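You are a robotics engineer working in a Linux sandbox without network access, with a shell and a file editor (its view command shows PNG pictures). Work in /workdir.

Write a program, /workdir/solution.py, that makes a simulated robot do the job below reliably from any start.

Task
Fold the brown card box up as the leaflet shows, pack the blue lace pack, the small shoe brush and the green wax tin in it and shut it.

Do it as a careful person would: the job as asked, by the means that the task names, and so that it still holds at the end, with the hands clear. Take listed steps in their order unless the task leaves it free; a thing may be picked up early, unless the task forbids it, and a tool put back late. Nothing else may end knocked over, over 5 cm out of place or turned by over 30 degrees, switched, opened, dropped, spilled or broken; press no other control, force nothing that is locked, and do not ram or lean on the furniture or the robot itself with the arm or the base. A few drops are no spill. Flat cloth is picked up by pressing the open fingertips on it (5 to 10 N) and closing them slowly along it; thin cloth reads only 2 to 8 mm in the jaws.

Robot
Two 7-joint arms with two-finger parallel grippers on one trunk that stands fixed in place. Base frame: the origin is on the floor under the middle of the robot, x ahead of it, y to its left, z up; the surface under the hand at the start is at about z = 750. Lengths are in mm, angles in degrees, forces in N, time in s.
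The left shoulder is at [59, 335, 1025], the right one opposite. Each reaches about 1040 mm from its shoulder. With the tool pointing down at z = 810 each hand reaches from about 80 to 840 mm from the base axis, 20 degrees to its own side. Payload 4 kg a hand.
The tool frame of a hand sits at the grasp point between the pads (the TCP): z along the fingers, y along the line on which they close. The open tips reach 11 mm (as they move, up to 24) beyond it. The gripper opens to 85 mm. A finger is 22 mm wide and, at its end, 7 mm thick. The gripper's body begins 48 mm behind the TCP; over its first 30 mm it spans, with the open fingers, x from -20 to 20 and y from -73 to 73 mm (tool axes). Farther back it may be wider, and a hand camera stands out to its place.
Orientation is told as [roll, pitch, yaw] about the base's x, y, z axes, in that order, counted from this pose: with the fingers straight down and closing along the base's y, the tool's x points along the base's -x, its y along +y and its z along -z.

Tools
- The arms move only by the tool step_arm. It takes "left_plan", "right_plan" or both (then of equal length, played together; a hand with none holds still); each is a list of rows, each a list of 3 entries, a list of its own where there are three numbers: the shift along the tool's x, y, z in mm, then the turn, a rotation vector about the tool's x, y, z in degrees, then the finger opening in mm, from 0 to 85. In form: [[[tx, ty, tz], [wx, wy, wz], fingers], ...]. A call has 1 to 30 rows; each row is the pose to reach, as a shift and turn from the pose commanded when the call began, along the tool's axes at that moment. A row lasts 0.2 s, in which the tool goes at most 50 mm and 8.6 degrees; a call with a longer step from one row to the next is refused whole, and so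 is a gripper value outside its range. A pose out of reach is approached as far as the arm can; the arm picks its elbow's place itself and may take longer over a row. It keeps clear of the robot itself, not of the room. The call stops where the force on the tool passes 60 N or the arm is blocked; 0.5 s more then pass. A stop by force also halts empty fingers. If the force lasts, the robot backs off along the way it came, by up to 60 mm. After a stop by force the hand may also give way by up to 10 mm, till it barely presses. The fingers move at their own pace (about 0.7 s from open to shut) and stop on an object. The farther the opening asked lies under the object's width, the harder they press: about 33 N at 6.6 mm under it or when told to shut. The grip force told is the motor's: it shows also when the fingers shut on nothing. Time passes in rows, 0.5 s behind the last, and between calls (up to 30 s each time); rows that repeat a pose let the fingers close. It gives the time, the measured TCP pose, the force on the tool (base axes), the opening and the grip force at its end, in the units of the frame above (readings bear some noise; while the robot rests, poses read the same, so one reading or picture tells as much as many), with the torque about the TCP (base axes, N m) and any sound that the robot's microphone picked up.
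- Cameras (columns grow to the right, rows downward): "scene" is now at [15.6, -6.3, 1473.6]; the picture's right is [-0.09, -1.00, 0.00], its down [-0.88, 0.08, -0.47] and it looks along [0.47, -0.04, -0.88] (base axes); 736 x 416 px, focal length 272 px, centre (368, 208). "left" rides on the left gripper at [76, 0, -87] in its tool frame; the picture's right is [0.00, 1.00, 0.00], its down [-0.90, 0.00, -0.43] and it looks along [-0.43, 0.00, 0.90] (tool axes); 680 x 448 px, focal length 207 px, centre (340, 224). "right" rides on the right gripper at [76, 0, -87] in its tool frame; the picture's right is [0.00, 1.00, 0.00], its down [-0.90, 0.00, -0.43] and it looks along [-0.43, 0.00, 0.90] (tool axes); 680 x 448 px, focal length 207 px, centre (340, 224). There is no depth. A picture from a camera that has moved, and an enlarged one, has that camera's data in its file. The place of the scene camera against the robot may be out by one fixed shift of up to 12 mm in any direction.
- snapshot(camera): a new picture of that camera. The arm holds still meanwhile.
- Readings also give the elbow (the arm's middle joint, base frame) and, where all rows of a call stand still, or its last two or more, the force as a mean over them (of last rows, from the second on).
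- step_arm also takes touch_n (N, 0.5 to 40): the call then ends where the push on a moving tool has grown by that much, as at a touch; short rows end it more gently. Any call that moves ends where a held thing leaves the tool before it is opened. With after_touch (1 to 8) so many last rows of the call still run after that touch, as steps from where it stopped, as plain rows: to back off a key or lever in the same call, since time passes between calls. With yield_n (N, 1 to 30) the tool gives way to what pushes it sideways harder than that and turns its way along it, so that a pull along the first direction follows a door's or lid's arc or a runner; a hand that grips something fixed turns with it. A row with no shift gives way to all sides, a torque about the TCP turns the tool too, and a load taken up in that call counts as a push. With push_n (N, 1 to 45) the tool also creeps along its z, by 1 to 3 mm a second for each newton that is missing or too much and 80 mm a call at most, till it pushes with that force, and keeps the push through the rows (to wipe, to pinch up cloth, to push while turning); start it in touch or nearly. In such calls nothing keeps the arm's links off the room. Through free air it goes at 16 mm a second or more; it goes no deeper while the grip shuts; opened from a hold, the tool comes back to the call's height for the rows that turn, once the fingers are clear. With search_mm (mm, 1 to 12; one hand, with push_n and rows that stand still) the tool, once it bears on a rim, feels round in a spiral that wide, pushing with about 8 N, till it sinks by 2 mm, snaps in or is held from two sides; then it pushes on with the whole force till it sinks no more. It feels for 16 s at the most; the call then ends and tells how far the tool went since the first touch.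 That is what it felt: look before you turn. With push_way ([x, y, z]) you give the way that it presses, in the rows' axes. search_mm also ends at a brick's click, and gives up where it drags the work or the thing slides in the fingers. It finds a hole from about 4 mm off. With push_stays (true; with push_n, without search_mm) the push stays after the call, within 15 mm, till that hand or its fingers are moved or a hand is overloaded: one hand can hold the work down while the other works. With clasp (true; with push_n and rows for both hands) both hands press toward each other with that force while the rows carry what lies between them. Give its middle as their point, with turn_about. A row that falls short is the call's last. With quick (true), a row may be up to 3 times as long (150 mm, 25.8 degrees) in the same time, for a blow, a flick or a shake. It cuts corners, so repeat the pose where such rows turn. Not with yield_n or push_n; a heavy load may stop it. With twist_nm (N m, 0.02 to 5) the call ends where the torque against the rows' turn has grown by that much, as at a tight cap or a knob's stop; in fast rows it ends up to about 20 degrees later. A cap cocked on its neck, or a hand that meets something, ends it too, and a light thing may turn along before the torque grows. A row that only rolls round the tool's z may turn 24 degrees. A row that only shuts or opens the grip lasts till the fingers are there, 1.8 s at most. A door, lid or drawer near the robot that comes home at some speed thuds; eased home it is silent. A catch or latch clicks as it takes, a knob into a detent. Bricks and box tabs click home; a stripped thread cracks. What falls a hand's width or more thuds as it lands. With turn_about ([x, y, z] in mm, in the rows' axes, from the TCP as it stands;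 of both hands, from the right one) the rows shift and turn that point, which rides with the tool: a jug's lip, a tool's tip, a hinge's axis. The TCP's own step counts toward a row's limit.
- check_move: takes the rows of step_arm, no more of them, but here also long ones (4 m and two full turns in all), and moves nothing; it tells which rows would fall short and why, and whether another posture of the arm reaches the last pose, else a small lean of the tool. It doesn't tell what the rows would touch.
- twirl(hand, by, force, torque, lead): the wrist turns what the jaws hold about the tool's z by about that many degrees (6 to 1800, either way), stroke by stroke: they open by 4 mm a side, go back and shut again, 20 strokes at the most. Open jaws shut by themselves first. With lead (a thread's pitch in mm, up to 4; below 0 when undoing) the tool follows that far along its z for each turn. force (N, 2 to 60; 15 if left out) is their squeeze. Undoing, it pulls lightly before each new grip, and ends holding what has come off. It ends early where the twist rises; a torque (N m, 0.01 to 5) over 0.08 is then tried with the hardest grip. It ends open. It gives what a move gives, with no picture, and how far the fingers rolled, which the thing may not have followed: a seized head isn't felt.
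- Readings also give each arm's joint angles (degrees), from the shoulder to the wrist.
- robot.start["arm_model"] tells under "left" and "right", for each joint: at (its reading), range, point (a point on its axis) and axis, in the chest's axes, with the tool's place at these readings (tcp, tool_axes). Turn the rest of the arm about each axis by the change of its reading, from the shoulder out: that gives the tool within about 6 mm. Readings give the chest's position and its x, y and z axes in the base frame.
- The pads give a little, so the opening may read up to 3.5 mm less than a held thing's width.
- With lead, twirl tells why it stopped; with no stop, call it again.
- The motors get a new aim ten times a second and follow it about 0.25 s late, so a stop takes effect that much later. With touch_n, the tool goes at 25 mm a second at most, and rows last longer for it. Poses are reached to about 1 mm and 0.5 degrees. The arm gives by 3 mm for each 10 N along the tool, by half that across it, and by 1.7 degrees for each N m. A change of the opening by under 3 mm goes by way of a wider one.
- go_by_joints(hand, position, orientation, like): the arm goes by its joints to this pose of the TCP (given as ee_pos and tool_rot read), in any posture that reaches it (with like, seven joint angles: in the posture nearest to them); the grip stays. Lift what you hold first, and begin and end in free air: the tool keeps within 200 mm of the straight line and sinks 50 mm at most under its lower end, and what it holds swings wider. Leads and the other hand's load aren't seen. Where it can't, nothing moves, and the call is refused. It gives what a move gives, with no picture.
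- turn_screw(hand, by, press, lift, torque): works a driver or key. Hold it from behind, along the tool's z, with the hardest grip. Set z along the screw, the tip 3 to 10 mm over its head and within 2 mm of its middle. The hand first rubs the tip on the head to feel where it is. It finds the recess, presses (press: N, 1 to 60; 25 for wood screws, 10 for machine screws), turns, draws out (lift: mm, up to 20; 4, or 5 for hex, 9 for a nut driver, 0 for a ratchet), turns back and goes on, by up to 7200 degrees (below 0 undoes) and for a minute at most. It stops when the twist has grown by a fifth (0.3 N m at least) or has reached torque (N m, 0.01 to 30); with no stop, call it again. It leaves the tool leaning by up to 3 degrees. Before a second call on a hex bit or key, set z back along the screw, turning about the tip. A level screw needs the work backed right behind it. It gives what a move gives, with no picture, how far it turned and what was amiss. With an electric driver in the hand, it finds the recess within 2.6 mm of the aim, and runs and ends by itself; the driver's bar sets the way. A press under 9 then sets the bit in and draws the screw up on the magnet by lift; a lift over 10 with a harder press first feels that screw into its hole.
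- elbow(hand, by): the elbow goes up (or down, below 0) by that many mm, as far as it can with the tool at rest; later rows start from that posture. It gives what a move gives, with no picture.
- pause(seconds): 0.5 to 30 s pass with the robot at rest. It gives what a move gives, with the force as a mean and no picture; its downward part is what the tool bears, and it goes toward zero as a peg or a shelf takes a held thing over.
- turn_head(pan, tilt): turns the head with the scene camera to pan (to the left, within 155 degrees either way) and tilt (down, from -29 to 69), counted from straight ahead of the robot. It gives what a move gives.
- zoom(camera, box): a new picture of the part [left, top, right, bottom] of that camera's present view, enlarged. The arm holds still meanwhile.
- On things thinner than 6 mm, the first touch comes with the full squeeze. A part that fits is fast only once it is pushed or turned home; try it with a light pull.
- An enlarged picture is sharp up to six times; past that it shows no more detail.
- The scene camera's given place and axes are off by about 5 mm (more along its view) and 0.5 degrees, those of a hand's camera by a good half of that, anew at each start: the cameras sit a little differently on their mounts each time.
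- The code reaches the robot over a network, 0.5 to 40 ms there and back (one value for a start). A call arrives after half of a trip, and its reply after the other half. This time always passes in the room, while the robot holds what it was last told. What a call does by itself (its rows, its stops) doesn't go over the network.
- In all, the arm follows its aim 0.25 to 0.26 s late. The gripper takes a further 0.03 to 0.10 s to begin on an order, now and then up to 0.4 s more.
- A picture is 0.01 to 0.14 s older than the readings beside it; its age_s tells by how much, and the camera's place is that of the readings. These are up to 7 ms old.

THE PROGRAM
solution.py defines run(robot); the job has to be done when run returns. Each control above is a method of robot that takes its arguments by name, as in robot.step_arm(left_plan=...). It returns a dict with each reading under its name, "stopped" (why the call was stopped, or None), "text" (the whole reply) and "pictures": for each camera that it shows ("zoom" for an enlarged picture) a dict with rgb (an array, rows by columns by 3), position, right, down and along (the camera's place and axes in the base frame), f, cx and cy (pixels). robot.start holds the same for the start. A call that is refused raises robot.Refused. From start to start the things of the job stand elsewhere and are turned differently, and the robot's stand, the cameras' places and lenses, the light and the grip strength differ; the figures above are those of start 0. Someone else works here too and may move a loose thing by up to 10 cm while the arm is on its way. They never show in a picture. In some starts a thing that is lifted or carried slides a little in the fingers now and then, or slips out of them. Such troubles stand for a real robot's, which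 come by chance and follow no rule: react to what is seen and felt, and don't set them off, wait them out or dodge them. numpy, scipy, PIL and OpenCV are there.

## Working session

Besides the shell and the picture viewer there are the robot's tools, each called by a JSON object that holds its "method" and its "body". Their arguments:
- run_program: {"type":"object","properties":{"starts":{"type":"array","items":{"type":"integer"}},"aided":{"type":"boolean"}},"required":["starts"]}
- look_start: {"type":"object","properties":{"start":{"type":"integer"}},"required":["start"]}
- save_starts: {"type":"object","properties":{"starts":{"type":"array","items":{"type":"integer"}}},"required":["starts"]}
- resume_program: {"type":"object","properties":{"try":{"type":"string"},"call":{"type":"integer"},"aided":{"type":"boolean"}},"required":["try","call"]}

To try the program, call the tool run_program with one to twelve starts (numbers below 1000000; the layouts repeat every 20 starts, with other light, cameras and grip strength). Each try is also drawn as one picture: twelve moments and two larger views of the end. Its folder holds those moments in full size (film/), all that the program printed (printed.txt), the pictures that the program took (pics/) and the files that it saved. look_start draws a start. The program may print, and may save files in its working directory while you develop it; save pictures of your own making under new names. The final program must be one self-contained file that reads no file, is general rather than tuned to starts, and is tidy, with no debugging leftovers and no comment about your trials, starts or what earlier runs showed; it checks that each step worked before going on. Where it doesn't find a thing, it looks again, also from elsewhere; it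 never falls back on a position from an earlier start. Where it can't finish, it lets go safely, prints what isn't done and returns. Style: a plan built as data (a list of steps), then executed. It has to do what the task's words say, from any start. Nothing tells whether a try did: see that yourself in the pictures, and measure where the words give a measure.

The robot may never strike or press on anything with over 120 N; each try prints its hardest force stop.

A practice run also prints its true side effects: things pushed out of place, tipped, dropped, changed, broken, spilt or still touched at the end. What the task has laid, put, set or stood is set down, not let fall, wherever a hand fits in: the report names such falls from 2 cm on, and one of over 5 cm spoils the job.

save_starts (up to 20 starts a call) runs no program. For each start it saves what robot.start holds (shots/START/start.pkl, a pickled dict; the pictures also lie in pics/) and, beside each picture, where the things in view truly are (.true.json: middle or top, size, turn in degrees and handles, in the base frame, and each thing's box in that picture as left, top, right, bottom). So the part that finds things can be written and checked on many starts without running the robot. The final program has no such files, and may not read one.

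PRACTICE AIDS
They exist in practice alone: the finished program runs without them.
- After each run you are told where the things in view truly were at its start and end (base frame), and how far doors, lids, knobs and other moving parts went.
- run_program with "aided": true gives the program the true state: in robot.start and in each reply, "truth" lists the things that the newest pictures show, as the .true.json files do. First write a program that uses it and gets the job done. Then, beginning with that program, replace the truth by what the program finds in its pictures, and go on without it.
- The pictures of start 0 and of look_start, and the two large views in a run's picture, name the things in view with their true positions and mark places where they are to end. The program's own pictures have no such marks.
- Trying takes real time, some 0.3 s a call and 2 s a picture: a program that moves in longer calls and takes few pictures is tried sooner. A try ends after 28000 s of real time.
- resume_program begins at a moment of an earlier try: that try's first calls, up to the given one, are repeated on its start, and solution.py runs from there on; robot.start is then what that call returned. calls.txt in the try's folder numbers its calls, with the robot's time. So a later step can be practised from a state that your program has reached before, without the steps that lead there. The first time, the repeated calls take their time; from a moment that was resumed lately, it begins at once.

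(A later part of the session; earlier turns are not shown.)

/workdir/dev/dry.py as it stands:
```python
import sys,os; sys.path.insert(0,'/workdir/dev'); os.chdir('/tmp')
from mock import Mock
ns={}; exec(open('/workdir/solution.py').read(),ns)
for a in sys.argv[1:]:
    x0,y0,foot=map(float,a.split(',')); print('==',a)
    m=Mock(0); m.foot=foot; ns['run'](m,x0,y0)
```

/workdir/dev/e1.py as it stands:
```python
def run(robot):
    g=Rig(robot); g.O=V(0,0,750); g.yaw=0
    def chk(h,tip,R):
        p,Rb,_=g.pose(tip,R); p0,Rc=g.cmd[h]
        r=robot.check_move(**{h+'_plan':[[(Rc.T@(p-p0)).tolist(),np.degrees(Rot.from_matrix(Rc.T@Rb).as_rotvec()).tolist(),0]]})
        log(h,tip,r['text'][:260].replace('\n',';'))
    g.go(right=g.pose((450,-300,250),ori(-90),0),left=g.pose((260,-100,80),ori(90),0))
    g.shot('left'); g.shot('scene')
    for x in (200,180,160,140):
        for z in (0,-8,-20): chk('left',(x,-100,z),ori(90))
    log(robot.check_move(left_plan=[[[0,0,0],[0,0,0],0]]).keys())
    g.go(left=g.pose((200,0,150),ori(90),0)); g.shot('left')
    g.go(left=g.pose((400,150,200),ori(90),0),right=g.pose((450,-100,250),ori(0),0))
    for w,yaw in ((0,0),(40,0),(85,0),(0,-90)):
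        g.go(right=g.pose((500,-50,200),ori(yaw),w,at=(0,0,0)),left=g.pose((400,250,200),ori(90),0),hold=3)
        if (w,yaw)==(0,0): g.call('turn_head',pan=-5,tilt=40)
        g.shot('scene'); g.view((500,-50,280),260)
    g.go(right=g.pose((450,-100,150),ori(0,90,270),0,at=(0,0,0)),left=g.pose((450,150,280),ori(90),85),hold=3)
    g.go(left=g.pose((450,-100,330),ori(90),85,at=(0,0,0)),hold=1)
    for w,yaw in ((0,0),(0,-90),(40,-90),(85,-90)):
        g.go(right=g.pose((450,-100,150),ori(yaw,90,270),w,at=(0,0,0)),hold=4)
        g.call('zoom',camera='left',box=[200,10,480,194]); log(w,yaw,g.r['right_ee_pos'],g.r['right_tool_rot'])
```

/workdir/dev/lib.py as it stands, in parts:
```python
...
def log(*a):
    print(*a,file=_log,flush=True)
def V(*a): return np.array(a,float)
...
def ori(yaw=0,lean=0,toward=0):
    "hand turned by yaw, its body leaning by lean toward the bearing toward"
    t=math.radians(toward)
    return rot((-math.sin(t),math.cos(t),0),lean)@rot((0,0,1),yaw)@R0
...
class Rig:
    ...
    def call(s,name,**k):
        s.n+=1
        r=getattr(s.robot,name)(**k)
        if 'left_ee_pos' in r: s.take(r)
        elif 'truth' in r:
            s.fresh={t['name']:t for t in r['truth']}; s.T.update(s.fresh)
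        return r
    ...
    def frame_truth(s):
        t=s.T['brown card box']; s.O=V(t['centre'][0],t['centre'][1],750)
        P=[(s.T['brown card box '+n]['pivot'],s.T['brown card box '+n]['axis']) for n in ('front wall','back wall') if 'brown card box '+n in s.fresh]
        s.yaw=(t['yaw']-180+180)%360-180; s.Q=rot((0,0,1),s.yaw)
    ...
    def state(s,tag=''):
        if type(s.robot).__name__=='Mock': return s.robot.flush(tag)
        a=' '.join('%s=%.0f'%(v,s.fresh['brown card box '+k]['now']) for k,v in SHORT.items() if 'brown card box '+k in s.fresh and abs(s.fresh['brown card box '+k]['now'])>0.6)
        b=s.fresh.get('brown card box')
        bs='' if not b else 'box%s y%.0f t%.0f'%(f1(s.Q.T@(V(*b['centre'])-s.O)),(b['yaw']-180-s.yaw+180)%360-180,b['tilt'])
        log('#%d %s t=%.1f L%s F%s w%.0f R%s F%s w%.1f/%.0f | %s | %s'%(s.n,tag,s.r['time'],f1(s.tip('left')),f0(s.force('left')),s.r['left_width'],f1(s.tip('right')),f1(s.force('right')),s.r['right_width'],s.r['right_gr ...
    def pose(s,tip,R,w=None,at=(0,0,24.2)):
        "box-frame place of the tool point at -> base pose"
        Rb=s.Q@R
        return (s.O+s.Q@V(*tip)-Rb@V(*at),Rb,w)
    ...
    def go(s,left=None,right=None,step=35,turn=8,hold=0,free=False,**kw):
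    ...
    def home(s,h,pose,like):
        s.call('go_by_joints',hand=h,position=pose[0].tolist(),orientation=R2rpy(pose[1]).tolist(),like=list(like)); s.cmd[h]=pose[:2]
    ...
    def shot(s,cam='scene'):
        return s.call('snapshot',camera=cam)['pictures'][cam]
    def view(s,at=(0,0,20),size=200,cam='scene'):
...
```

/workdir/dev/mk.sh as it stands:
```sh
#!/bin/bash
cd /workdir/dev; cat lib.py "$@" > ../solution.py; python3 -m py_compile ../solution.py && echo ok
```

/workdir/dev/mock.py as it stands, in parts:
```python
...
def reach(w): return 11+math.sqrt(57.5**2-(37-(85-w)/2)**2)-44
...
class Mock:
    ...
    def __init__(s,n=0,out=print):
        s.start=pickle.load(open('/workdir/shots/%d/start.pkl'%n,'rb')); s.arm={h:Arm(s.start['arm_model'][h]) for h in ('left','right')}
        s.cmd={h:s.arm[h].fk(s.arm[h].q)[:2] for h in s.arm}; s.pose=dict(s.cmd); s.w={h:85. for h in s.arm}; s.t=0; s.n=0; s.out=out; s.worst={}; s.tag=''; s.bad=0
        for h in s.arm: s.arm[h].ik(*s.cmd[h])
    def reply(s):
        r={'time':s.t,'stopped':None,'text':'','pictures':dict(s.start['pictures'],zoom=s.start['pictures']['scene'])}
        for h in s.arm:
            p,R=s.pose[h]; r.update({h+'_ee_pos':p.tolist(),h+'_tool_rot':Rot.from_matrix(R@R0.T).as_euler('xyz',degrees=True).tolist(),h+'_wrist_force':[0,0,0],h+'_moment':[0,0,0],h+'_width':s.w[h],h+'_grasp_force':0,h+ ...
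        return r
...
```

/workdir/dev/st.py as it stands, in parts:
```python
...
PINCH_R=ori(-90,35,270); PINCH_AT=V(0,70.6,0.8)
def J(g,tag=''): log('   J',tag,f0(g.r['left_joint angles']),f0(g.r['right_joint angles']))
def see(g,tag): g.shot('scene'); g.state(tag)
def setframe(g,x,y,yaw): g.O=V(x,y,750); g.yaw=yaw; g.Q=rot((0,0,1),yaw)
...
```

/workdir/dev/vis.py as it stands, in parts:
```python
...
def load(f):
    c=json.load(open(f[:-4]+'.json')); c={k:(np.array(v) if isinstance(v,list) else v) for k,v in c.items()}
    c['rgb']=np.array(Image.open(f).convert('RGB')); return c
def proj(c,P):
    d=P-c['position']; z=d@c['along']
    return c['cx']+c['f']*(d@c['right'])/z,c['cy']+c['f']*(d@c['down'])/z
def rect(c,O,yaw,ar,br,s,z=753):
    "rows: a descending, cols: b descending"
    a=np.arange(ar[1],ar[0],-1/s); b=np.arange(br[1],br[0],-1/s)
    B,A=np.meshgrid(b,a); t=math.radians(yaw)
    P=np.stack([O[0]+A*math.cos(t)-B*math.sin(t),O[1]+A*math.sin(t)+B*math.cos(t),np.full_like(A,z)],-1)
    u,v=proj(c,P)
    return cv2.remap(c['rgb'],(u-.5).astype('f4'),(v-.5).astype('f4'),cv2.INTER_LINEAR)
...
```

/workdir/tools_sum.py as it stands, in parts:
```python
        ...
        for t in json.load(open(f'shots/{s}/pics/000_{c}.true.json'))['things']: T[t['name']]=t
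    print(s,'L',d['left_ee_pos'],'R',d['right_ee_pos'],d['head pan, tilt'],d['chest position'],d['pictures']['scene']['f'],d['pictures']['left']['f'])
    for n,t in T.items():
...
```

View /workdir/tmp/m1.png

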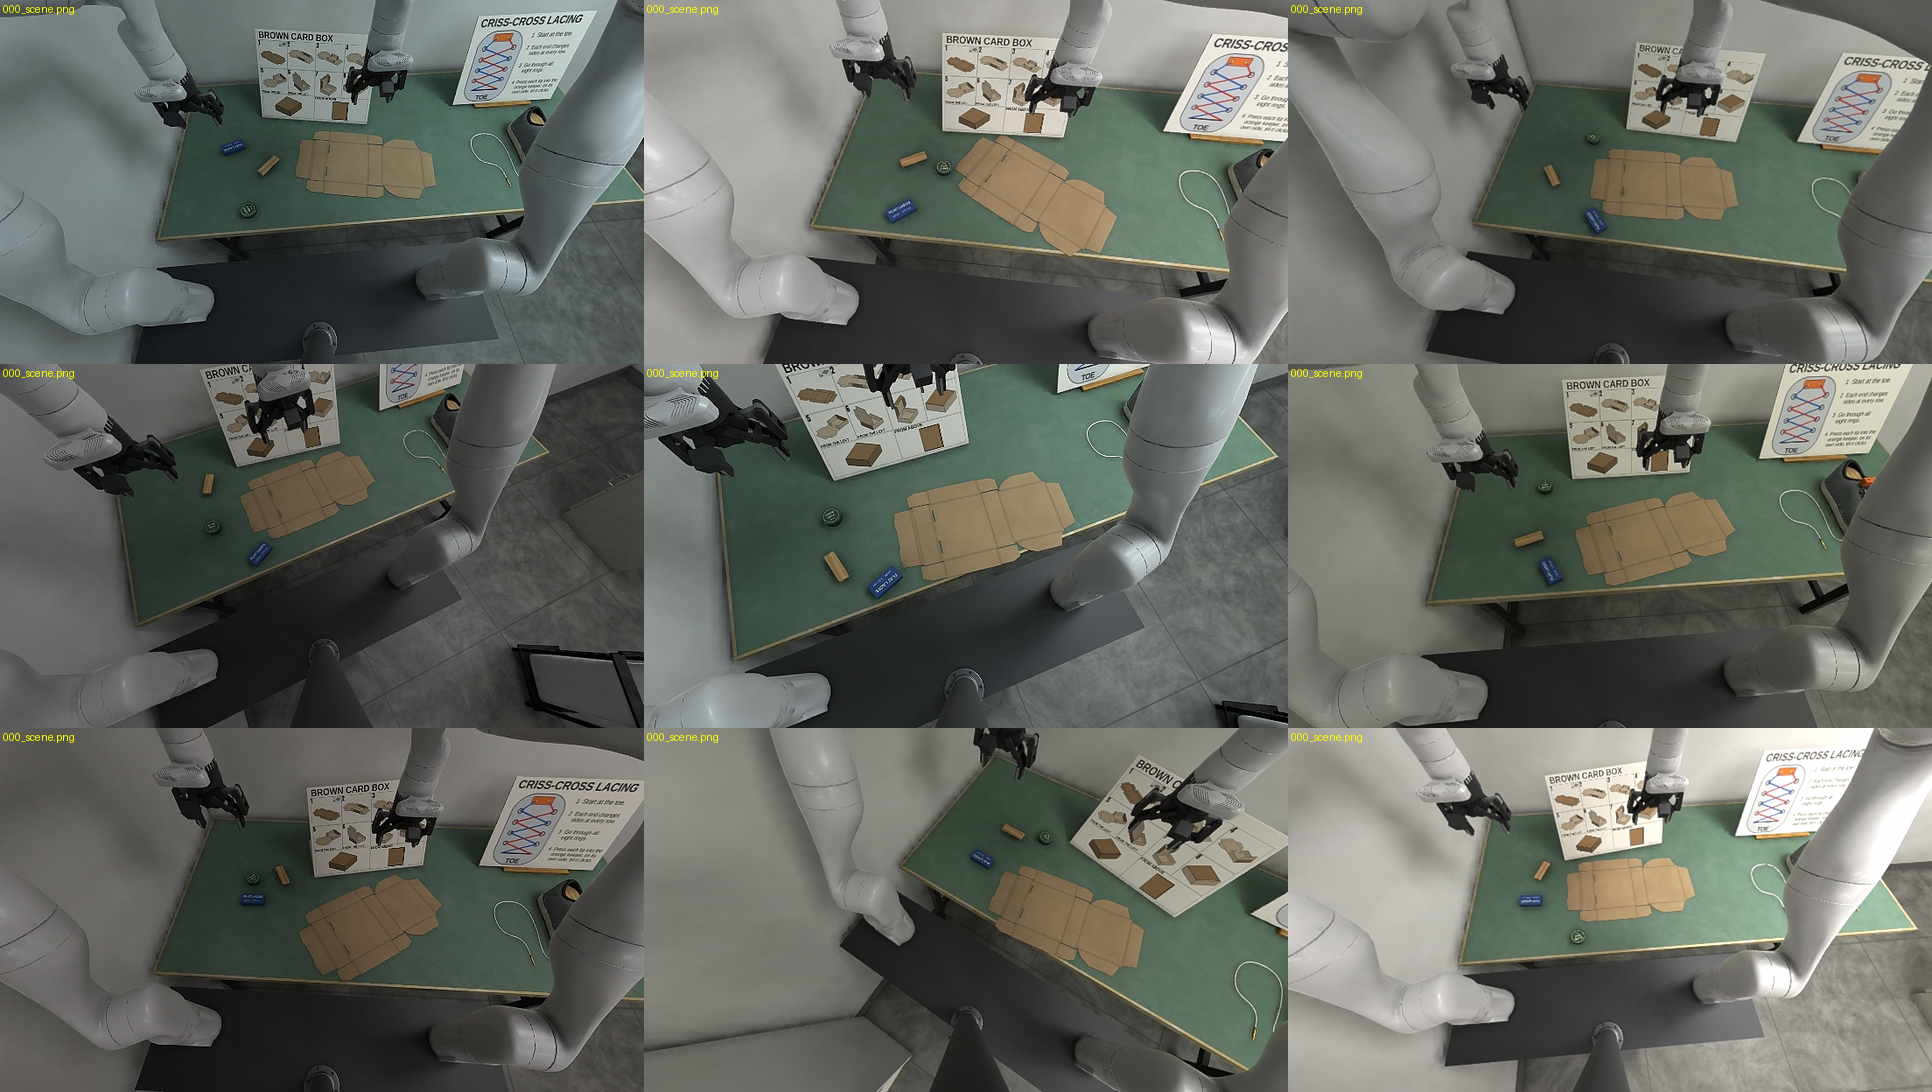

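View /workdir/tmp/m2.png

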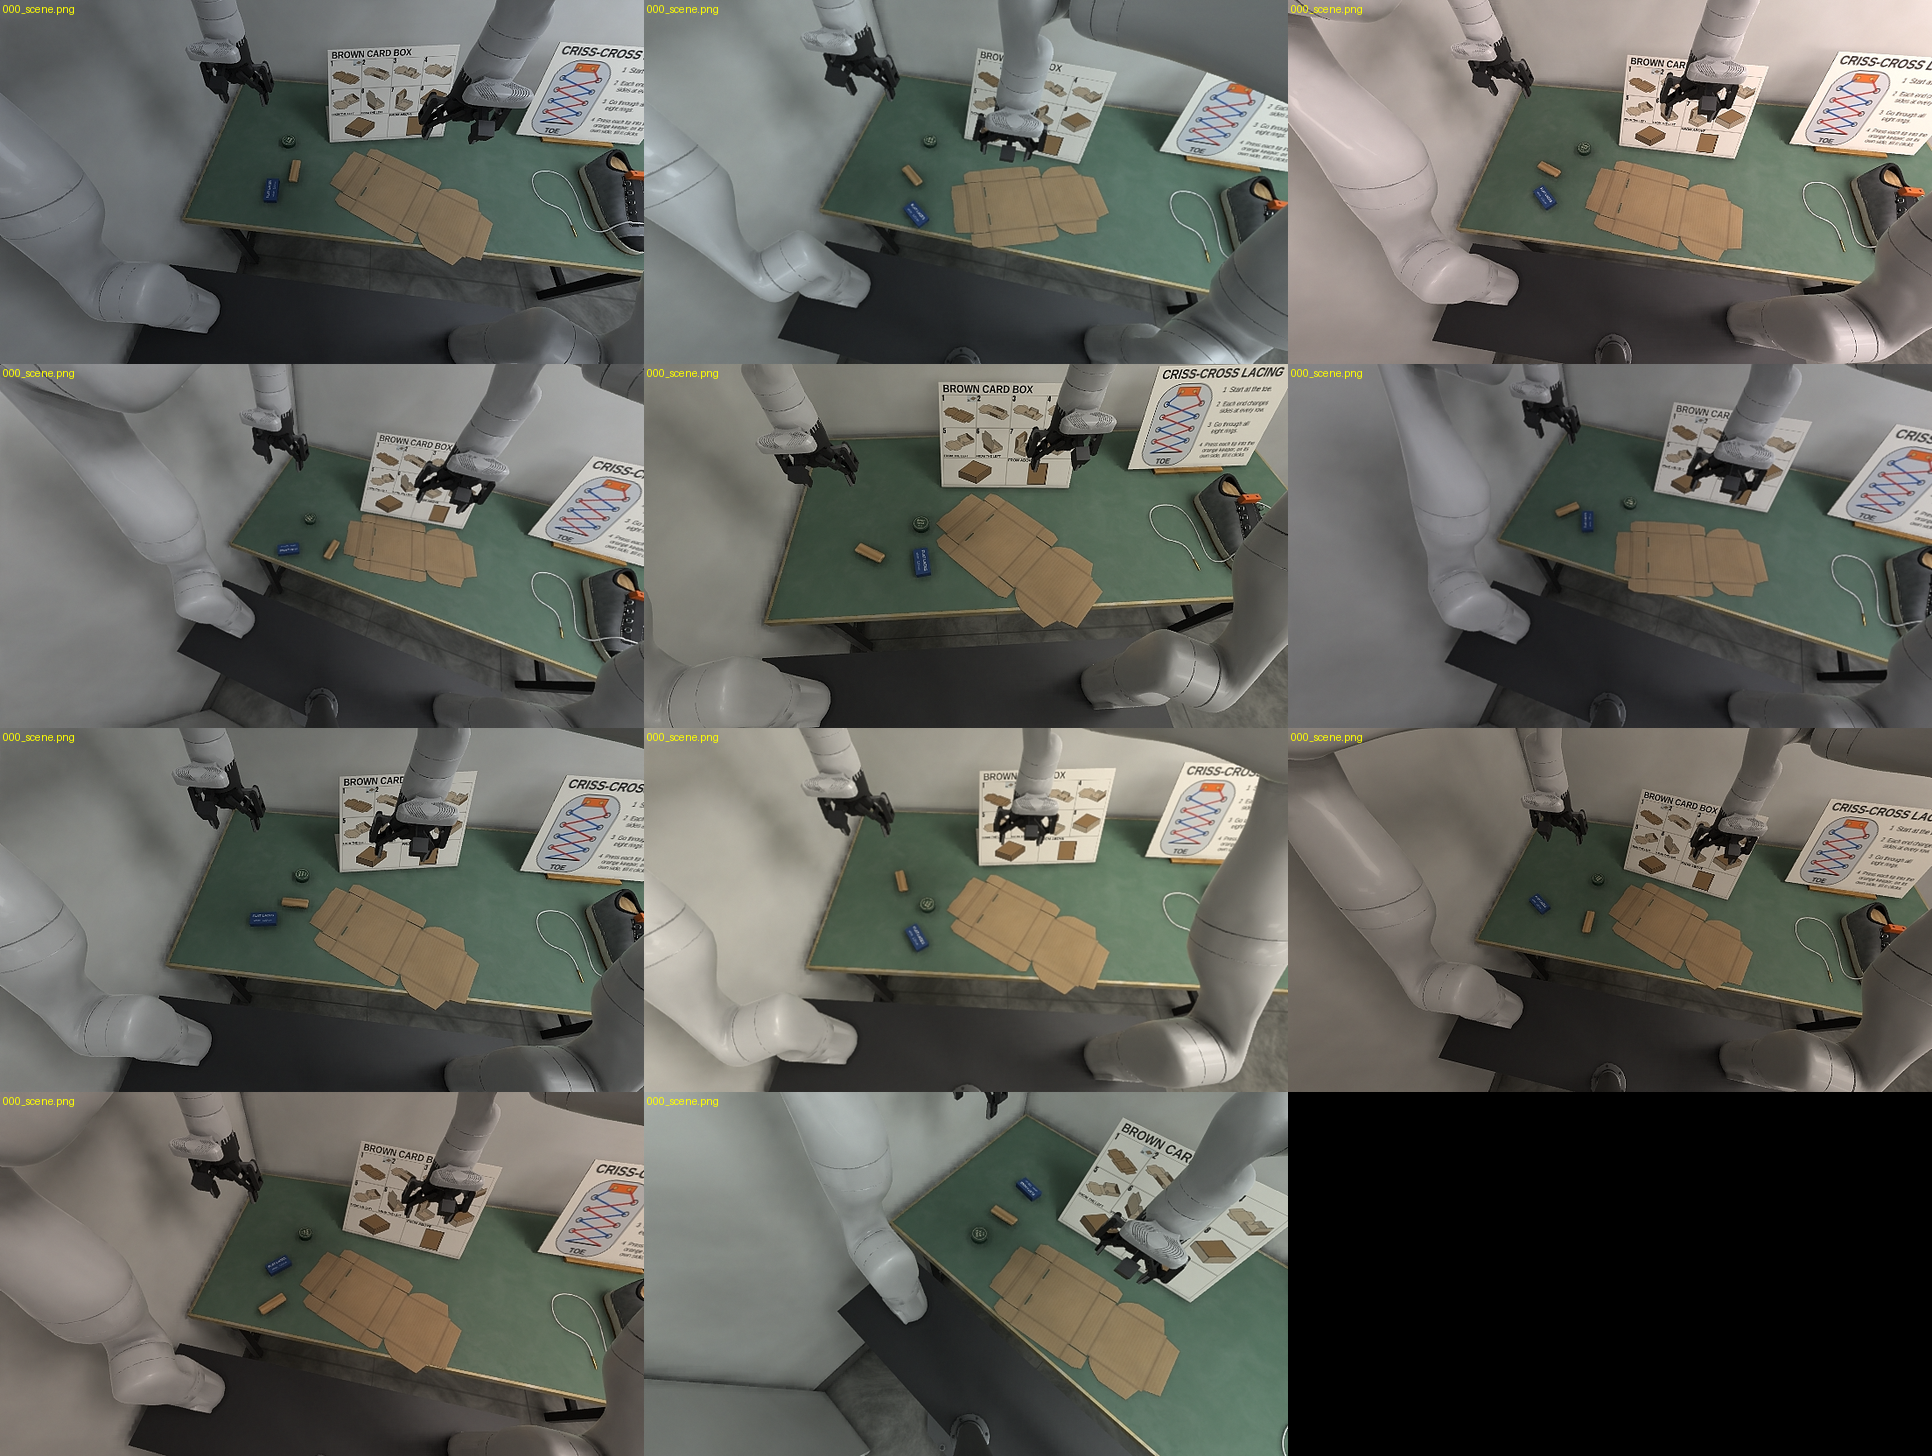

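```bash
cd /workdir/dev; cat > /tmp/t.py <<'E'
import sys; sys.path.insert(0,'/workdir/dev')
from vis import *
import pickle
ims=[]
for i in range(20):
    c=load('/workdir/shots/%d/pics/000_scene.png'%i); T={t['name']:t for t in json.load(open('/workdir/shots/%d/pics/000_scene.true.json'%i))['things']}
    s=pickle.load(open('/workdir/shots/%d/start.pkl'%i,'rb'))
    b=T['brown card box']
    print(i,'box',b['centre'],b['yaw']%360-180,[ (n[0],[int(v) for v in T[n]['centre'][:2]],T[n]['yaw']) for n in ('blue lace pack','small shoe brush','green wax tin') if n in T],'f',round(c['f']),c['position'].round(),s['head pan, tilt'],[round(s['pictures'][h]['f']) for h in ('left','right')],np.round(s['left_ee_pos']),np.round(s['right_ee_pos']))
    im=rect(c,(0,0),0,(150,850),(-900,560),0.33,750).copy()
    for y in range(-800,600,100): cv2.line(im,(int((560-y)*.33),0),(int((560-y)*.33),im.shape[0]),(255,255,0) if y==0 else (255,0,0) if y==-500 else (90,90,90),1)
    for x in (400,600): cv2.line(im,(0,int((850-x)*.33)),(2000,int((850-x)*.33)),(90,90,90),1)
    cv2.putText(im,str(i),(5,20),0,.6,(255,255,0),2); ims.append(im)
Image.fromarray(np.vstack([np.hstack(ims[4*r:4*r+4]) for r in range(5)])).save('/workdir/tmp/m1.png')
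E
python3 /tmp/t.py
```

```text
0 box [478.0, -141.0, 751.0] -11.0 [('b', [572, 273], 110.0), ('s', [479, 139], -42.0), ('g', [315, 201], 30.0)] f 272 [  16.   -6. 1474.] [-5.0, 61.8] [207, 207] [ 471.  270. 1002.] [ 509. -189. 1013.]
1 box [466.0, -100.0, 751.0] -30.0 [('b', [318, 229], -52.0), ('s', [498, 230], 121.0), ('g', [478, 127], 99.0)] f 311 [  17.    8. 1475.] [6.2, 60.6] [207, 207] [ 486.  244. 1046.] [ 522. -150.  999.]
2 box [470.0, -48.0, 751.0] 2.0 [('b', [302, 95], 40.0), ('s', [445, 271], -145.0), ('g', [633, 155], 45.0)] f 284 [  19.   10. 1477.] [7.5, 59.0] [207, 207] [ 510.  366. 1005.] [ 532. -111. 1025.]
3 box [473.0, -114.0, 751.0] 0.0 [('b', [308, 67], -61.0), ('s', [642, 154], 157.0), ('g', [464, 183], -89.0)] f 260 [   0.  -26. 1466.] [-24.5, 68.8] [207, 207] [ 419.  190. 1068.] [ 444. -122. 1059.]
4 box [326.0, -141.0, 751.0] -7.0 [('b', [246, 98], 113.0), ('s', [328, 203], -164.0), ('g', [476, 186], -77.0)] f 329 [ 1.000e+00 -2.300e+01  1.466e+03] [-21.6, 68.8] [207, 207] [ 419.  190. 1076.] [ 448. -102. 1091.]
5 box [463.0, -118.0, 751.0] 12.0 [('b', [364, 143], 27.0), ('s', [474, 212], 108.0), ('g', [684, 172], 104.0)] f 313 [  20.   -6. 1477.] [-4.5, 59.0] [207, 207] [486. 244. 990.] [ 515. -174. 1002.]
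6 box [379.0, -95.0, 751.0] 32.0 [('b', [467, 269], -88.0), ('s', [576, 180], 27.0), ('g', [555, 285], -43.0)] f 281 [  18.    4. 1476.] [3.1, 59.9] [207, 207] [ 474.  265. 1089.] [ 516. -170. 1012.]
7 box [373.0, -41.0, 751.0] 8.0 [('b', [424, 238], 87.0), ('s', [587, 202], 87.0), ('g', [629, 86], -162.0)] f 265 [  -4.   33. 1466.] [32.7, 68.8] [207, 207] [ 485.  246. 1072.] [ 525. -140. 1035.]
8 box [451.0, -60.0, 751.0] 1.0 [('b', [413, 253], 87.0), ('s', [543, 218], -24.0), ('g', [257, 79], 103.0)] f 249 [  12.   -5. 1470.] [-4.5, 64.5] [207, 207] [ 471.  272. 1057.] [ 515. -173. 1018.]
9 box [470.0, -149.0, 751.0] -26.0 [('b', [423, 227], 5.0), ('s', [503, 166], -179.0), ('g', [631, 212], 164.0)] f 300 [  21.   10. 1479.] [7.2, 57.7] [207, 207] [ 481.  252. 1073.] [ 414. -199. 1082.]
10 box [396.0, -54.0, 751.0] 18.0 [('b', [295, 223], -127.0), ('s', [424, 278], 52.0), ('g', [581, 261], -177.0)] f 287 [  18.   15. 1477.] [11.7, 59.4] [207, 207] [ 438.  321. 1086.] [ 376.   -5. 1032.]
11 box [367.0, -48.0, 751.0] -10.0 [('b', [336, 278], -133.0), ('s', [441, 290], 68.0), ('g', [547, 185], -114.0)] f 272 [  16.    9. 1474.] [7.4, 61.2] [207, 207] [ 517.  355. 1024.] [ 447. -110. 1068.]
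12 box [523.0, -67.0, 751.0] 8.0 [('b', [353, 296], 119.0), ('s', [410, 142], -7.0), ('g', [518, 276], 62.0)] f 251 [  15.   28. 1478.] [21.1, 58.8] [207, 207] [ 446.  310. 1080.] [ 447. -107. 1087.]
13 box [457.0, -134.0, 751.0] -46.0 [('b', [392, 86], -172.0), ('s', [427, 232], -120.0), ('g', [520, 91], -97.0)] f 329 [  19.   -5. 1477.] [-3.6, 59.4] [207, 207] [ 477.  260. 1001.] [ 488. -240. 1014.]
14 box [423.0, -54.0, 751.0] 14.0 [('b', [461, 252], 20.0), ('s', [485, 340], 137.0), ('g', [588, 132], 80.0)] f 280 [  13.   23. 1474.] [18.4, 61.4] [207, 207] [ 524.  345. 1040.] [ 451.  -89. 1054.]
15 box [425.0, -105.0, 751.0] -25.0 [('b', [421, 231], -81.0), ('s', [489, 144], 90.0), ('g', [605, 139], 0.0)] f 310 [  20.    9. 1478.] [6.9, 58.7] [207, 207] [ 482.  251. 1076.] [ 444. -118. 1068.]
16 box [436.0, -103.0, 751.0] -30.0 [('b', [352, 171], -145.0), ('s', [558, 254], -159.0), ('g', [468, 153], 162.0)] f 305 [  20.    4. 1477.] [3.0, 59.1] [207, 207] [ 478.  259. 1060.] [ 532. -110.  994.]
17 box [443.0, -96.0, 751.0] -23.0 [('b', [425, 358], -126.0), ('s', [385, 160], -179.0), ('g', [581, 169], 143.0)] f 266 [  19.   15. 1478.] [11.0, 58.3] [207, 207] [ 489.  238. 1036.] [ 513. -180. 1022.]
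18 box [424.0, -24.0, 751.0] -23.0 [('b', [472, 258], -44.0), ('s', [329, 233], 139.0), ('g', [624, 203], -164.0)] f 295 [  20.   16. 1479.] [11.8, 57.9] [207, 207] [ 446.  311. 1072.] [ 524. -143. 1026.]
19 box [345.0, 40.0, 751.0] 6.0 [('b', [588, 339], 80.0), ('s', [451, 329], -86.0), ('g', [347, 337], 41.0)] f 320 [  -8.   45. 1469.] [43.3, 65.9] [207, 207] [ 416.  433. 1092.] [376.   2. 987.]
```

View /workdir/tmp/m1.png

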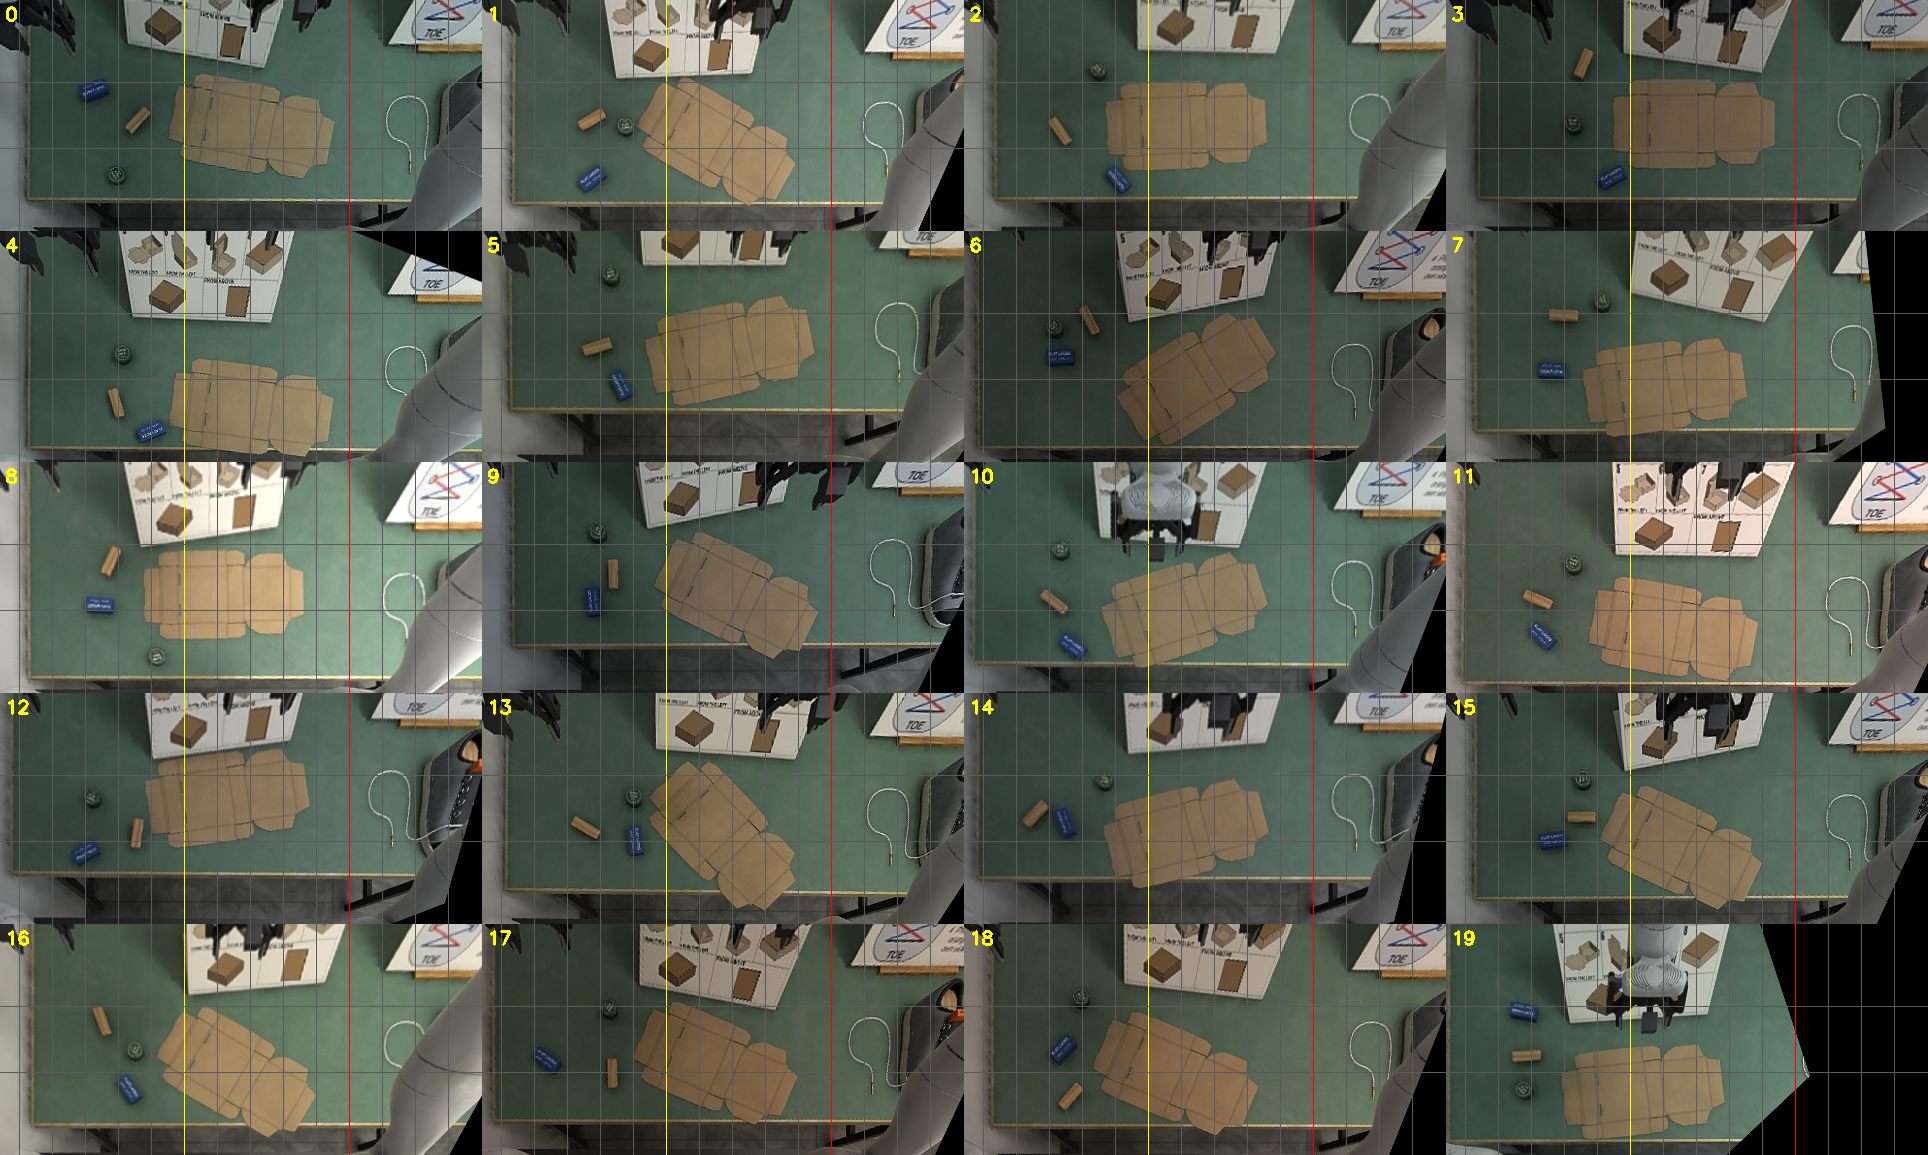

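```bash
cd /workdir/dev; python3 - <<'E'
import pickle,numpy as np
for i in range(20):
    s=pickle.load(open('/workdir/shots/%d/start.pkl'%i,'rb'))
    f=lambda v:' '.join('%4.0f'%x for x in v)
    print('%2d'%i,f(s['left_joint angles']),'|',f(s['left_elbow']),'||',f(s['right_joint angles']),'|',f(s['right_elbow']),s['left_tool_rot'],s['right_tool_rot'],s['chest position'])
print(s.keys()); print(s['pictures']['left'].keys())
E
grep -h "J " ../runs/0{19,24,25,27,28}_start0/log.txt | head -20; cat ../runs/019_start0/solution.py | sed -n '/^def run/,$p'; cat ../runs/024_start0/solution.py | sed -n '/^def run/,$p';  cat ../runs/025_start0/solution.py | sed -n '/^def run/,$p'; cat ../runs/027_start0/solution.py | sed -n '/^def run/,$p'; cat ../runs/028_start0/solution.py | sed -n '/^def run/,$p'
```

```text
 0  -10   19  -24   94    8   69  164 |  195  358 1425 ||  -13   32  -50   81   25   78  142 |  272 -386 1384 [0.0, 0.0, 0.0] [0.0, 0.0, 0.0] [-0.0, 0.0, 1024.8]
 1  -16   22  -40   84   14   79  155 |  209  381 1414 ||   -2   33  -41   78   22   76  142 |  285 -348 1380 [0.0, 0.0, 0.0] [0.2, 0.0, 0.1] [0.0, -0.1, 1025.0]
 2   22   24   40   88  -16   73 -160 |  224  271 1410 ||   10   32  -26   70   14   81  145 |  280 -295 1382 [0.0, 0.0, 0.0] [0.1, 0.0, 0.1] [-0.2, -0.0, 1024.8]
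 3    1   12  -25   90    5   79  153 |  146  337 1438 ||    2   22  -38   82   14   81  139 |  213 -328 1414 [0.0, 0.0, 0.0] [0.0, 0.0, 0.0] [-0.1, -0.1, 1024.7]
 4  -10   14  -40   88    9   81  149 |  158  355 1432 ||   13   21  -26   74    9   86  142 |  205 -303 1418 [0.0, 0.0, 0.0] [0.0, 0.0, 0.0] [-0.1, 0.0, 1024.8]
 5  -20   27  -47   91   21   71  149 |  236  401 1402 ||   -8   32  -45   81   23   76  142 |  276 -371 1385 [0.0, 0.0, 0.1] [0.0, 0.0, 0.0] [-0.1, -0.0, 1024.9]
 6  -24   21  -48   80   15   86  157 |  189  397 1423 ||   -6   31  -43   79   21   78  143 |  273 -363 1385 [0.0, 0.0, 0.0] [0.0, 0.0, 0.0] [0.0, 0.1, 1024.7]
 7  -20   23  -47   80   17   84  153 |  205  391 1415 ||    0   32  -40   72   20   82  142 |  283 -334 1383 [0.0, 0.0, 0.0] [0.1, 0.0, 0.1] [-0.0, -0.0, 1024.7]
 8  -16   18  -32   86   10   79  163 |  179  369 1427 ||   -8   32  -46   79   23   79  142 |  274 -370 1384 [0.0, 0.0, 0.0] [0.0, 0.0, 0.0] [-0.0, 0.1, 1024.6]
 9   -5   18  -21   82    6   82  164 |  186  343 1425 ||  -30   22  -72   88   21   85  138 |  188 -415 1416 [0.0, 0.0, 0.0] [0.0, 0.0, 0.0] [-0.0, -0.1, 1024.9]
10  -51   26  -79   87   25   88  152 |  162  475 1407 ||   44   21   -3   83    1   76  133 |  171 -234 1419 [0.0, 0.0, 0.0] [0.0, -0.2, 0.0] [0.1, -0.0, 1024.7]
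11   23   24   39   85  -15   77 -162 |  224  268 1408 ||   11   21  -28   79   10   82  142 |  206 -308 1417 [0.0, 0.0, 0.0] [0.1, -0.1, 0.0] [0.1, -0.0, 1024.7]
12   45   13   54   90  -11   82 -170 |  138  264 1433 ||   12   21  -26   76    9   86  142 |  204 -303 1421 [0.0, 0.0, 0.0] [0.0, 0.0, 0.0] [0.2, -0.1, 1024.9]
13  -11   20  -28   93   10   69  161 |  202  362 1422 ||  -26   30  -60   88   27   77  143 |  243 -430 1390 [0.0, 0.0, 0.0] [0.0, -0.1, 0.0] [-0.0, -0.1, 1024.8]
14   31   27   52   82  -21   82 -158 |  231  236 1397 ||   15   23  -25   78   10   81  140 |  217 -291 1413 [0.0, 0.0, 0.0] [0.0, 0.0, 0.0] [0.0, 0.1, 1024.9]
15   -7   18  -25   81    8   83  162 |  187  353 1428 ||    7   21  -32   80   11   82  141 |  206 -318 1422 [0.0, 0.0, 0.0] [0.0, 0.0, 0.0] [-0.1, 0.0, 1024.8]
16  -24   23  -50   84   17   81  154 |  201  402 1416 ||    9   34  -28   73   16   76  143 |  293 -298 1378 [0.0, 0.0, 0.0] [0.1, -0.1, 0.0] [-0.1, 0.1, 1024.6]
17   -4   20  -24   85    8   76  160 |  203  347 1420 ||  -10   31  -47   79   23   79  143 |  269 -372 1388 [0.0, 0.0, 0.1] [0.0, -0.1, 0.0] [-0.0, -0.1, 1024.9]
18   49   15   60   91  -13   81 -168 |  143  251 1431 ||   -1   32  -40   73   20   81  142 |  286 -339 1384 [0.0, -0.1, 0.0] [0.1, 0.0, 0.1] [0.3, -0.0, 1024.8]
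19    6    8   26   90   -4   83 -159 |  120  330 1442 ||   44   23   -3   88    1   69  133 |  180 -218 1414 [0.0, 0.0, 0.0] [0.0, 0.0, 0.0] [0.0, 0.0, 1024.9]
dict_keys(['stopped', 'text', 'time', 'left_ee_pos', 'left_tool_rot', 'left_wrist_force', 'left_moment', 'left_width', 'left_grasp_force', 'left_joint angles', 'left_elbow', 'right_ee_pos', 'right_tool_rot', 'right_wrist_force', 'right_moment', 'right_width', 'right_grasp_force', 'right_joint angles', 'right_elbow', 'chest position', 'chest axes', 'head pan, tilt', 'pictures', 'arm_model'])
dict_keys(['position', 'right', 'down', 'along', 'f', 'cx', 'cy', 'age_s', 'rgb'])
   J  [10 69 -33 59 -11 64 152] [-19 55 -44 120 -6 9 88]
   J  [85 40 20 115 46 14 67] [-19 54 -43 119 -5 10 87]
   J  [15 24 -9 98 -13 54 -10] [-53 17 -44 96 -3 74 99]
   J  [47 46 14 90 -14 45 -31] [-59 62 -55 86 11 66 16]
def run(robot,x0=430,y0=-150):
    g=Rig(robot); g.shot('scene')
    if type(robot).__name__=='Mock': setframe(g,478,-141,-11)
    else: g.frame_truth()
    pinch(g); carry(g,x0,y0,0); g.go(left=park(g,'left'))
    raise_side(g,1,134.5)
    raise_side(g,-1,88)
def run(robot,x0=430,y0=-150):
    g=Rig(robot); g.shot('scene'); setframe(g,x0,y0,0)
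    if type(robot).__name__=='Mock':
        g.go(right=pinch_pose(g),left=park(g,'left')); g.state('pre')
    else: g.w['right']=50; g.w['left']=0
    unpinch(g); reframe(g)
    g.go(right=g.pose((0,10,30),PINCH_R,0)); press(g,'right',(0,-35),PINCH_R); see(g,'press')
    overfold(g,1,5); g.go(left=g.pose((0,130,110),ori(0),0)); overfold(g,-1,5); reframe(g); g.view((0,0,20),350)
    ear(g,'left',-1,1,88,160,1,0); g.go(left=g.pose((0,130,100),ori(0),0))
    ear(g,'left',1,1,88,160,1,0); g.view((0,0,20),350)
    g.go(left=park(g,'left'),right=[g.holder,g.pose((0,-60,100),PINCH_R,0),g.pose((0,-150,130),ori(-60),0)]); see(g,'swap'); reframe(g)
    H=ori(0,15,90); g.go(left=g.pose((0,50,100),H,0)); press(g,'left',(0,50),H,12); see(g,'press')
    ear(g,'right',-1,-1,88,160,2,-5); g.go(right=g.pose((0,-130,100),ori(-5),0))
    ear(g,'right',1,-1,88,160,2,-5); 
    g.go(left=[g.holder,g.pose((0,50,100),H,0),park(g,'left')],right=park(g,'right')); see(g,'done'); g.view((0,0,20),350)
def run(robot,x0=435,y0=-150):
    g=Rig(robot); g.shot('scene'); setframe(g,x0,y0,-2)
    if type(robot).__name__=='Mock':
        g.go(right=park(g,'right'),left=park(g,'left')); g.state('pre')
    else: g.w['right']=0; g.w['left']=0
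    nudge(g,-1,98); g.go(left=park(g,'left')); reframe(g)
    g.home('left',g.pose((0,240,170),ori(180,15,90)),[20,30,0,100,0,45,-20]); J(g)
    front(g); roll(g)
    for k,v in g.fresh.items():
        if 'pivot' in v: log(k,f1(g.Q.T@(V(*v['pivot'])-g.O)))
    g.go(left=[roll_pose(g,180,w=30),roll_pose(g,180,w=30,dz=60)],step=20); see(g,'off'); g.view((0,60,20),300)
def run(robot,x0=445,y0=-151):
    g=Rig(robot); g.shot('scene'); setframe(g,x0,y0,-4)
    g.w['right']=0; g.w['left']=42
    g.cmd['left']=g.pose((10,0,0),ori(0))[:2]; g.sync('left'); g.cmd['right']=side_grip(g,1,89,0,lift=-4)[:2]
    g.go(left=[roll_pose(g,x,0) for x in (100,110,120,130,140)]); see(g,'r140'); g.view((0,60,20),300)
    g.go(left=[roll_pose(g,x,0) for x in (146,152)]); see(g,'r152')
    for w in (26,22,18,14,10):
        g.go(left=wall_pinch(g,max(w,g.r['left_width']-5),w-5,a=0),hold=1); see(g,'w%d'%w)
    if g.r['left_width']>13:
        for lean in (4,8,12,0):
            g.go(left=wall_pinch(g,g.r['left_width'],0,a=0,lean=lean),hold=1); see(g,'lean%d'%lean)
    g.view((0,60,20),300)
    for k,v in g.fresh.items():
        if 'pivot' in v and 'wall' in k: log(k,f1(g.Q.T@(V(*v['pivot'])-g.O)))
    g.go(left=[wall_pinch(g,10,26,a=0)],hold=2); see(g,'open')
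    g.go(left=[wall_pinch(g,10,26,a=0,z=70)],step=20); see(g,'off'); g.view((0,60,20),300)
def run(robot,x0=480,y0=-70):
    g=Rig(robot); g.shot('scene'); setframe(g,446,-150,-3.6)
    if type(robot).__name__=='Mock':
        g.go(right=side_grip(g,1,89,0)); g.home('left',g.pose((0,73,68),ori(180),26),[20,30,0,100,0,45,-20]);  g.state('pre')
    g.w['right']=0; g.w['left']=26
    g.go(left=[wall_grip(g,30,up=55),wall_grip(g,30),wall_grip(g,18),wall_grip(g,0)],hold=2); see(g,'wall')
    g.go(right=[side_grip(g,1,89,w) for w in (10,20)]+[side_grip(g,1,89,20,up=70),g.pose((0,-200,130),ori(-60,15,270),0)])
    slide(g,x0,y0,4)
    g.home('right',back_tip(g,0,out=25,up=90),[-45,40,-40,95,30,60,-20]); J(g)
    raise_back(g); g.view((0,-100,100),400)
    tuck(g,-1,lidnow(g))
    slide(g,x0-50,y0,0); tuck(g,1,lidnow(g))
    tuck(g,0,lidnow(g)); g.view((0,-100,100),400)
```

```bash
cd /workdir/dev; cat > e3.py <<'E'
def run(robot,x0=0,y0=0):
    import time
    g=Rig(robot); mock=type(robot).__name__=='Mock'; log('real',time.time())
    if mock: setframe(g,x0,y0,0)
    else: g.frame_truth()
    g.call('turn_head',pan=0,tilt=62); g.state('head')
    g.home('left',(V(430,290,1000),ori(180)),[0,20,-10,95,0,65,-10]); J(g); g.state('left')
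    if not mock: g.frame_truth()
    g.view((0,-60,0),330); g.shot('right')
    g.home('right',(V(min(g.O[0],470),g.O[1]-90,950),ori(-180)),[0,30,-30,90,15,70,-30]); J(g); g.state('right')
    g.shot('right'); g.view((0,-60,0),330)
    at=lambda w:(-11,0,reach(w))
    g.go(right=g.pose((0,70.6,60),PINCH_R,72,at(72)),free=True,hold=1); g.shot('right'); g.view((0,0,0),150,'right'); J(g); see(g,'hover')
    g.go(right=(V(420,-380,950),ori(-90,10,270),0)); g.shot('scene'); g.view((0,-60,0),330); g.shot('left')
    O=g.O.copy(); setframe(g,0,0,0)
    if mock: return
    g.go(left=(V(400,380,1000),ori(180),85)); g.view((460,220,0),520); g.view((370,220,0),300); g.view((560,220,0),300)
    for k,(n,w) in enumerate((('blue lace pack',40),('small shoe brush',28),('green wax tin',52))):
        g.shot('scene'); t=g.T[n]; yaw=(t['yaw']-90)%180+90 if k<2 else 180; R=ori(yaw); c=V(*t['centre'][:2],0)
        P=lambda p,z,o,R=R,ww=w:g.pose(p+V(0,0,z),R,o,(0,0,reach(ww)))
        g.go(left=[P(c,110,w+26)],hold=1); g.shot('left'); log(n,t['centre'],g.T[n]['centre'],g.T[n]['yaw']); c=V(*g.T[n]['centre'][:2],0)
        g.go(left=[P(c,60,w+26),P(c,9,w+26)],step=25); g.go(left=[P(c,9,w+8),P(c,9,w-8)],hold=2); g.state('grip')
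        d=O+V(45*(k-1),(-20,35,-20)[k],0); d[2]=0
        try:
            g.go(left=[P(c,75,w-8)]); g.shot('left'); g.state('lift')
            g.go(left=[P(d,75,w-8,ori(180)),P(d,22,w-8,ori(180))]); g.shot('left'); g.state('over')
            g.go(left=[P(d,6,w-8,ori(180))],touch_n=2,step=3); g.state('down')
        except RuntimeError as e: log(e)
        p,Rr=g.cmd['left']; g.go(left=[(p,Rr,w+10)],hold=2); g.go(left=[(p+V(0,0,100),Rr,w+10)]); g.shot('left'); log(n,d,g.T[n]['centre'],g.T[n]['yaw'])
    g.go(left=(V(400,380,1000),ori(180),85)); g.view((O[0],O[1],0),250); log('real',time.time())
E
./mk.sh st.py e3.py; python3 dry.py 523,-67,680 326,-141,560 345,40,555
```

```text
ok
== 523,-67,680
head           t=  0  
left           t=  3 Lj=43 Rj=34 
right          t=  6 Lj=43 
hover          t=  9 Lj=43 Rj=41 
== 326,-141,560
head           t=  0  
left           t=  3 Lj=43 Rj=34 
right          t=  6 Lj=43 Rj=24 
hover          t=  9 Lj=43 Rj=6 
== 345,40,555
head           t=  0  
left           t=  3 Lj=43 Rj=34 
right          t=  6 Lj=43 Rj=43 
hover          t=  9 Lj=43 Rj=26 
```

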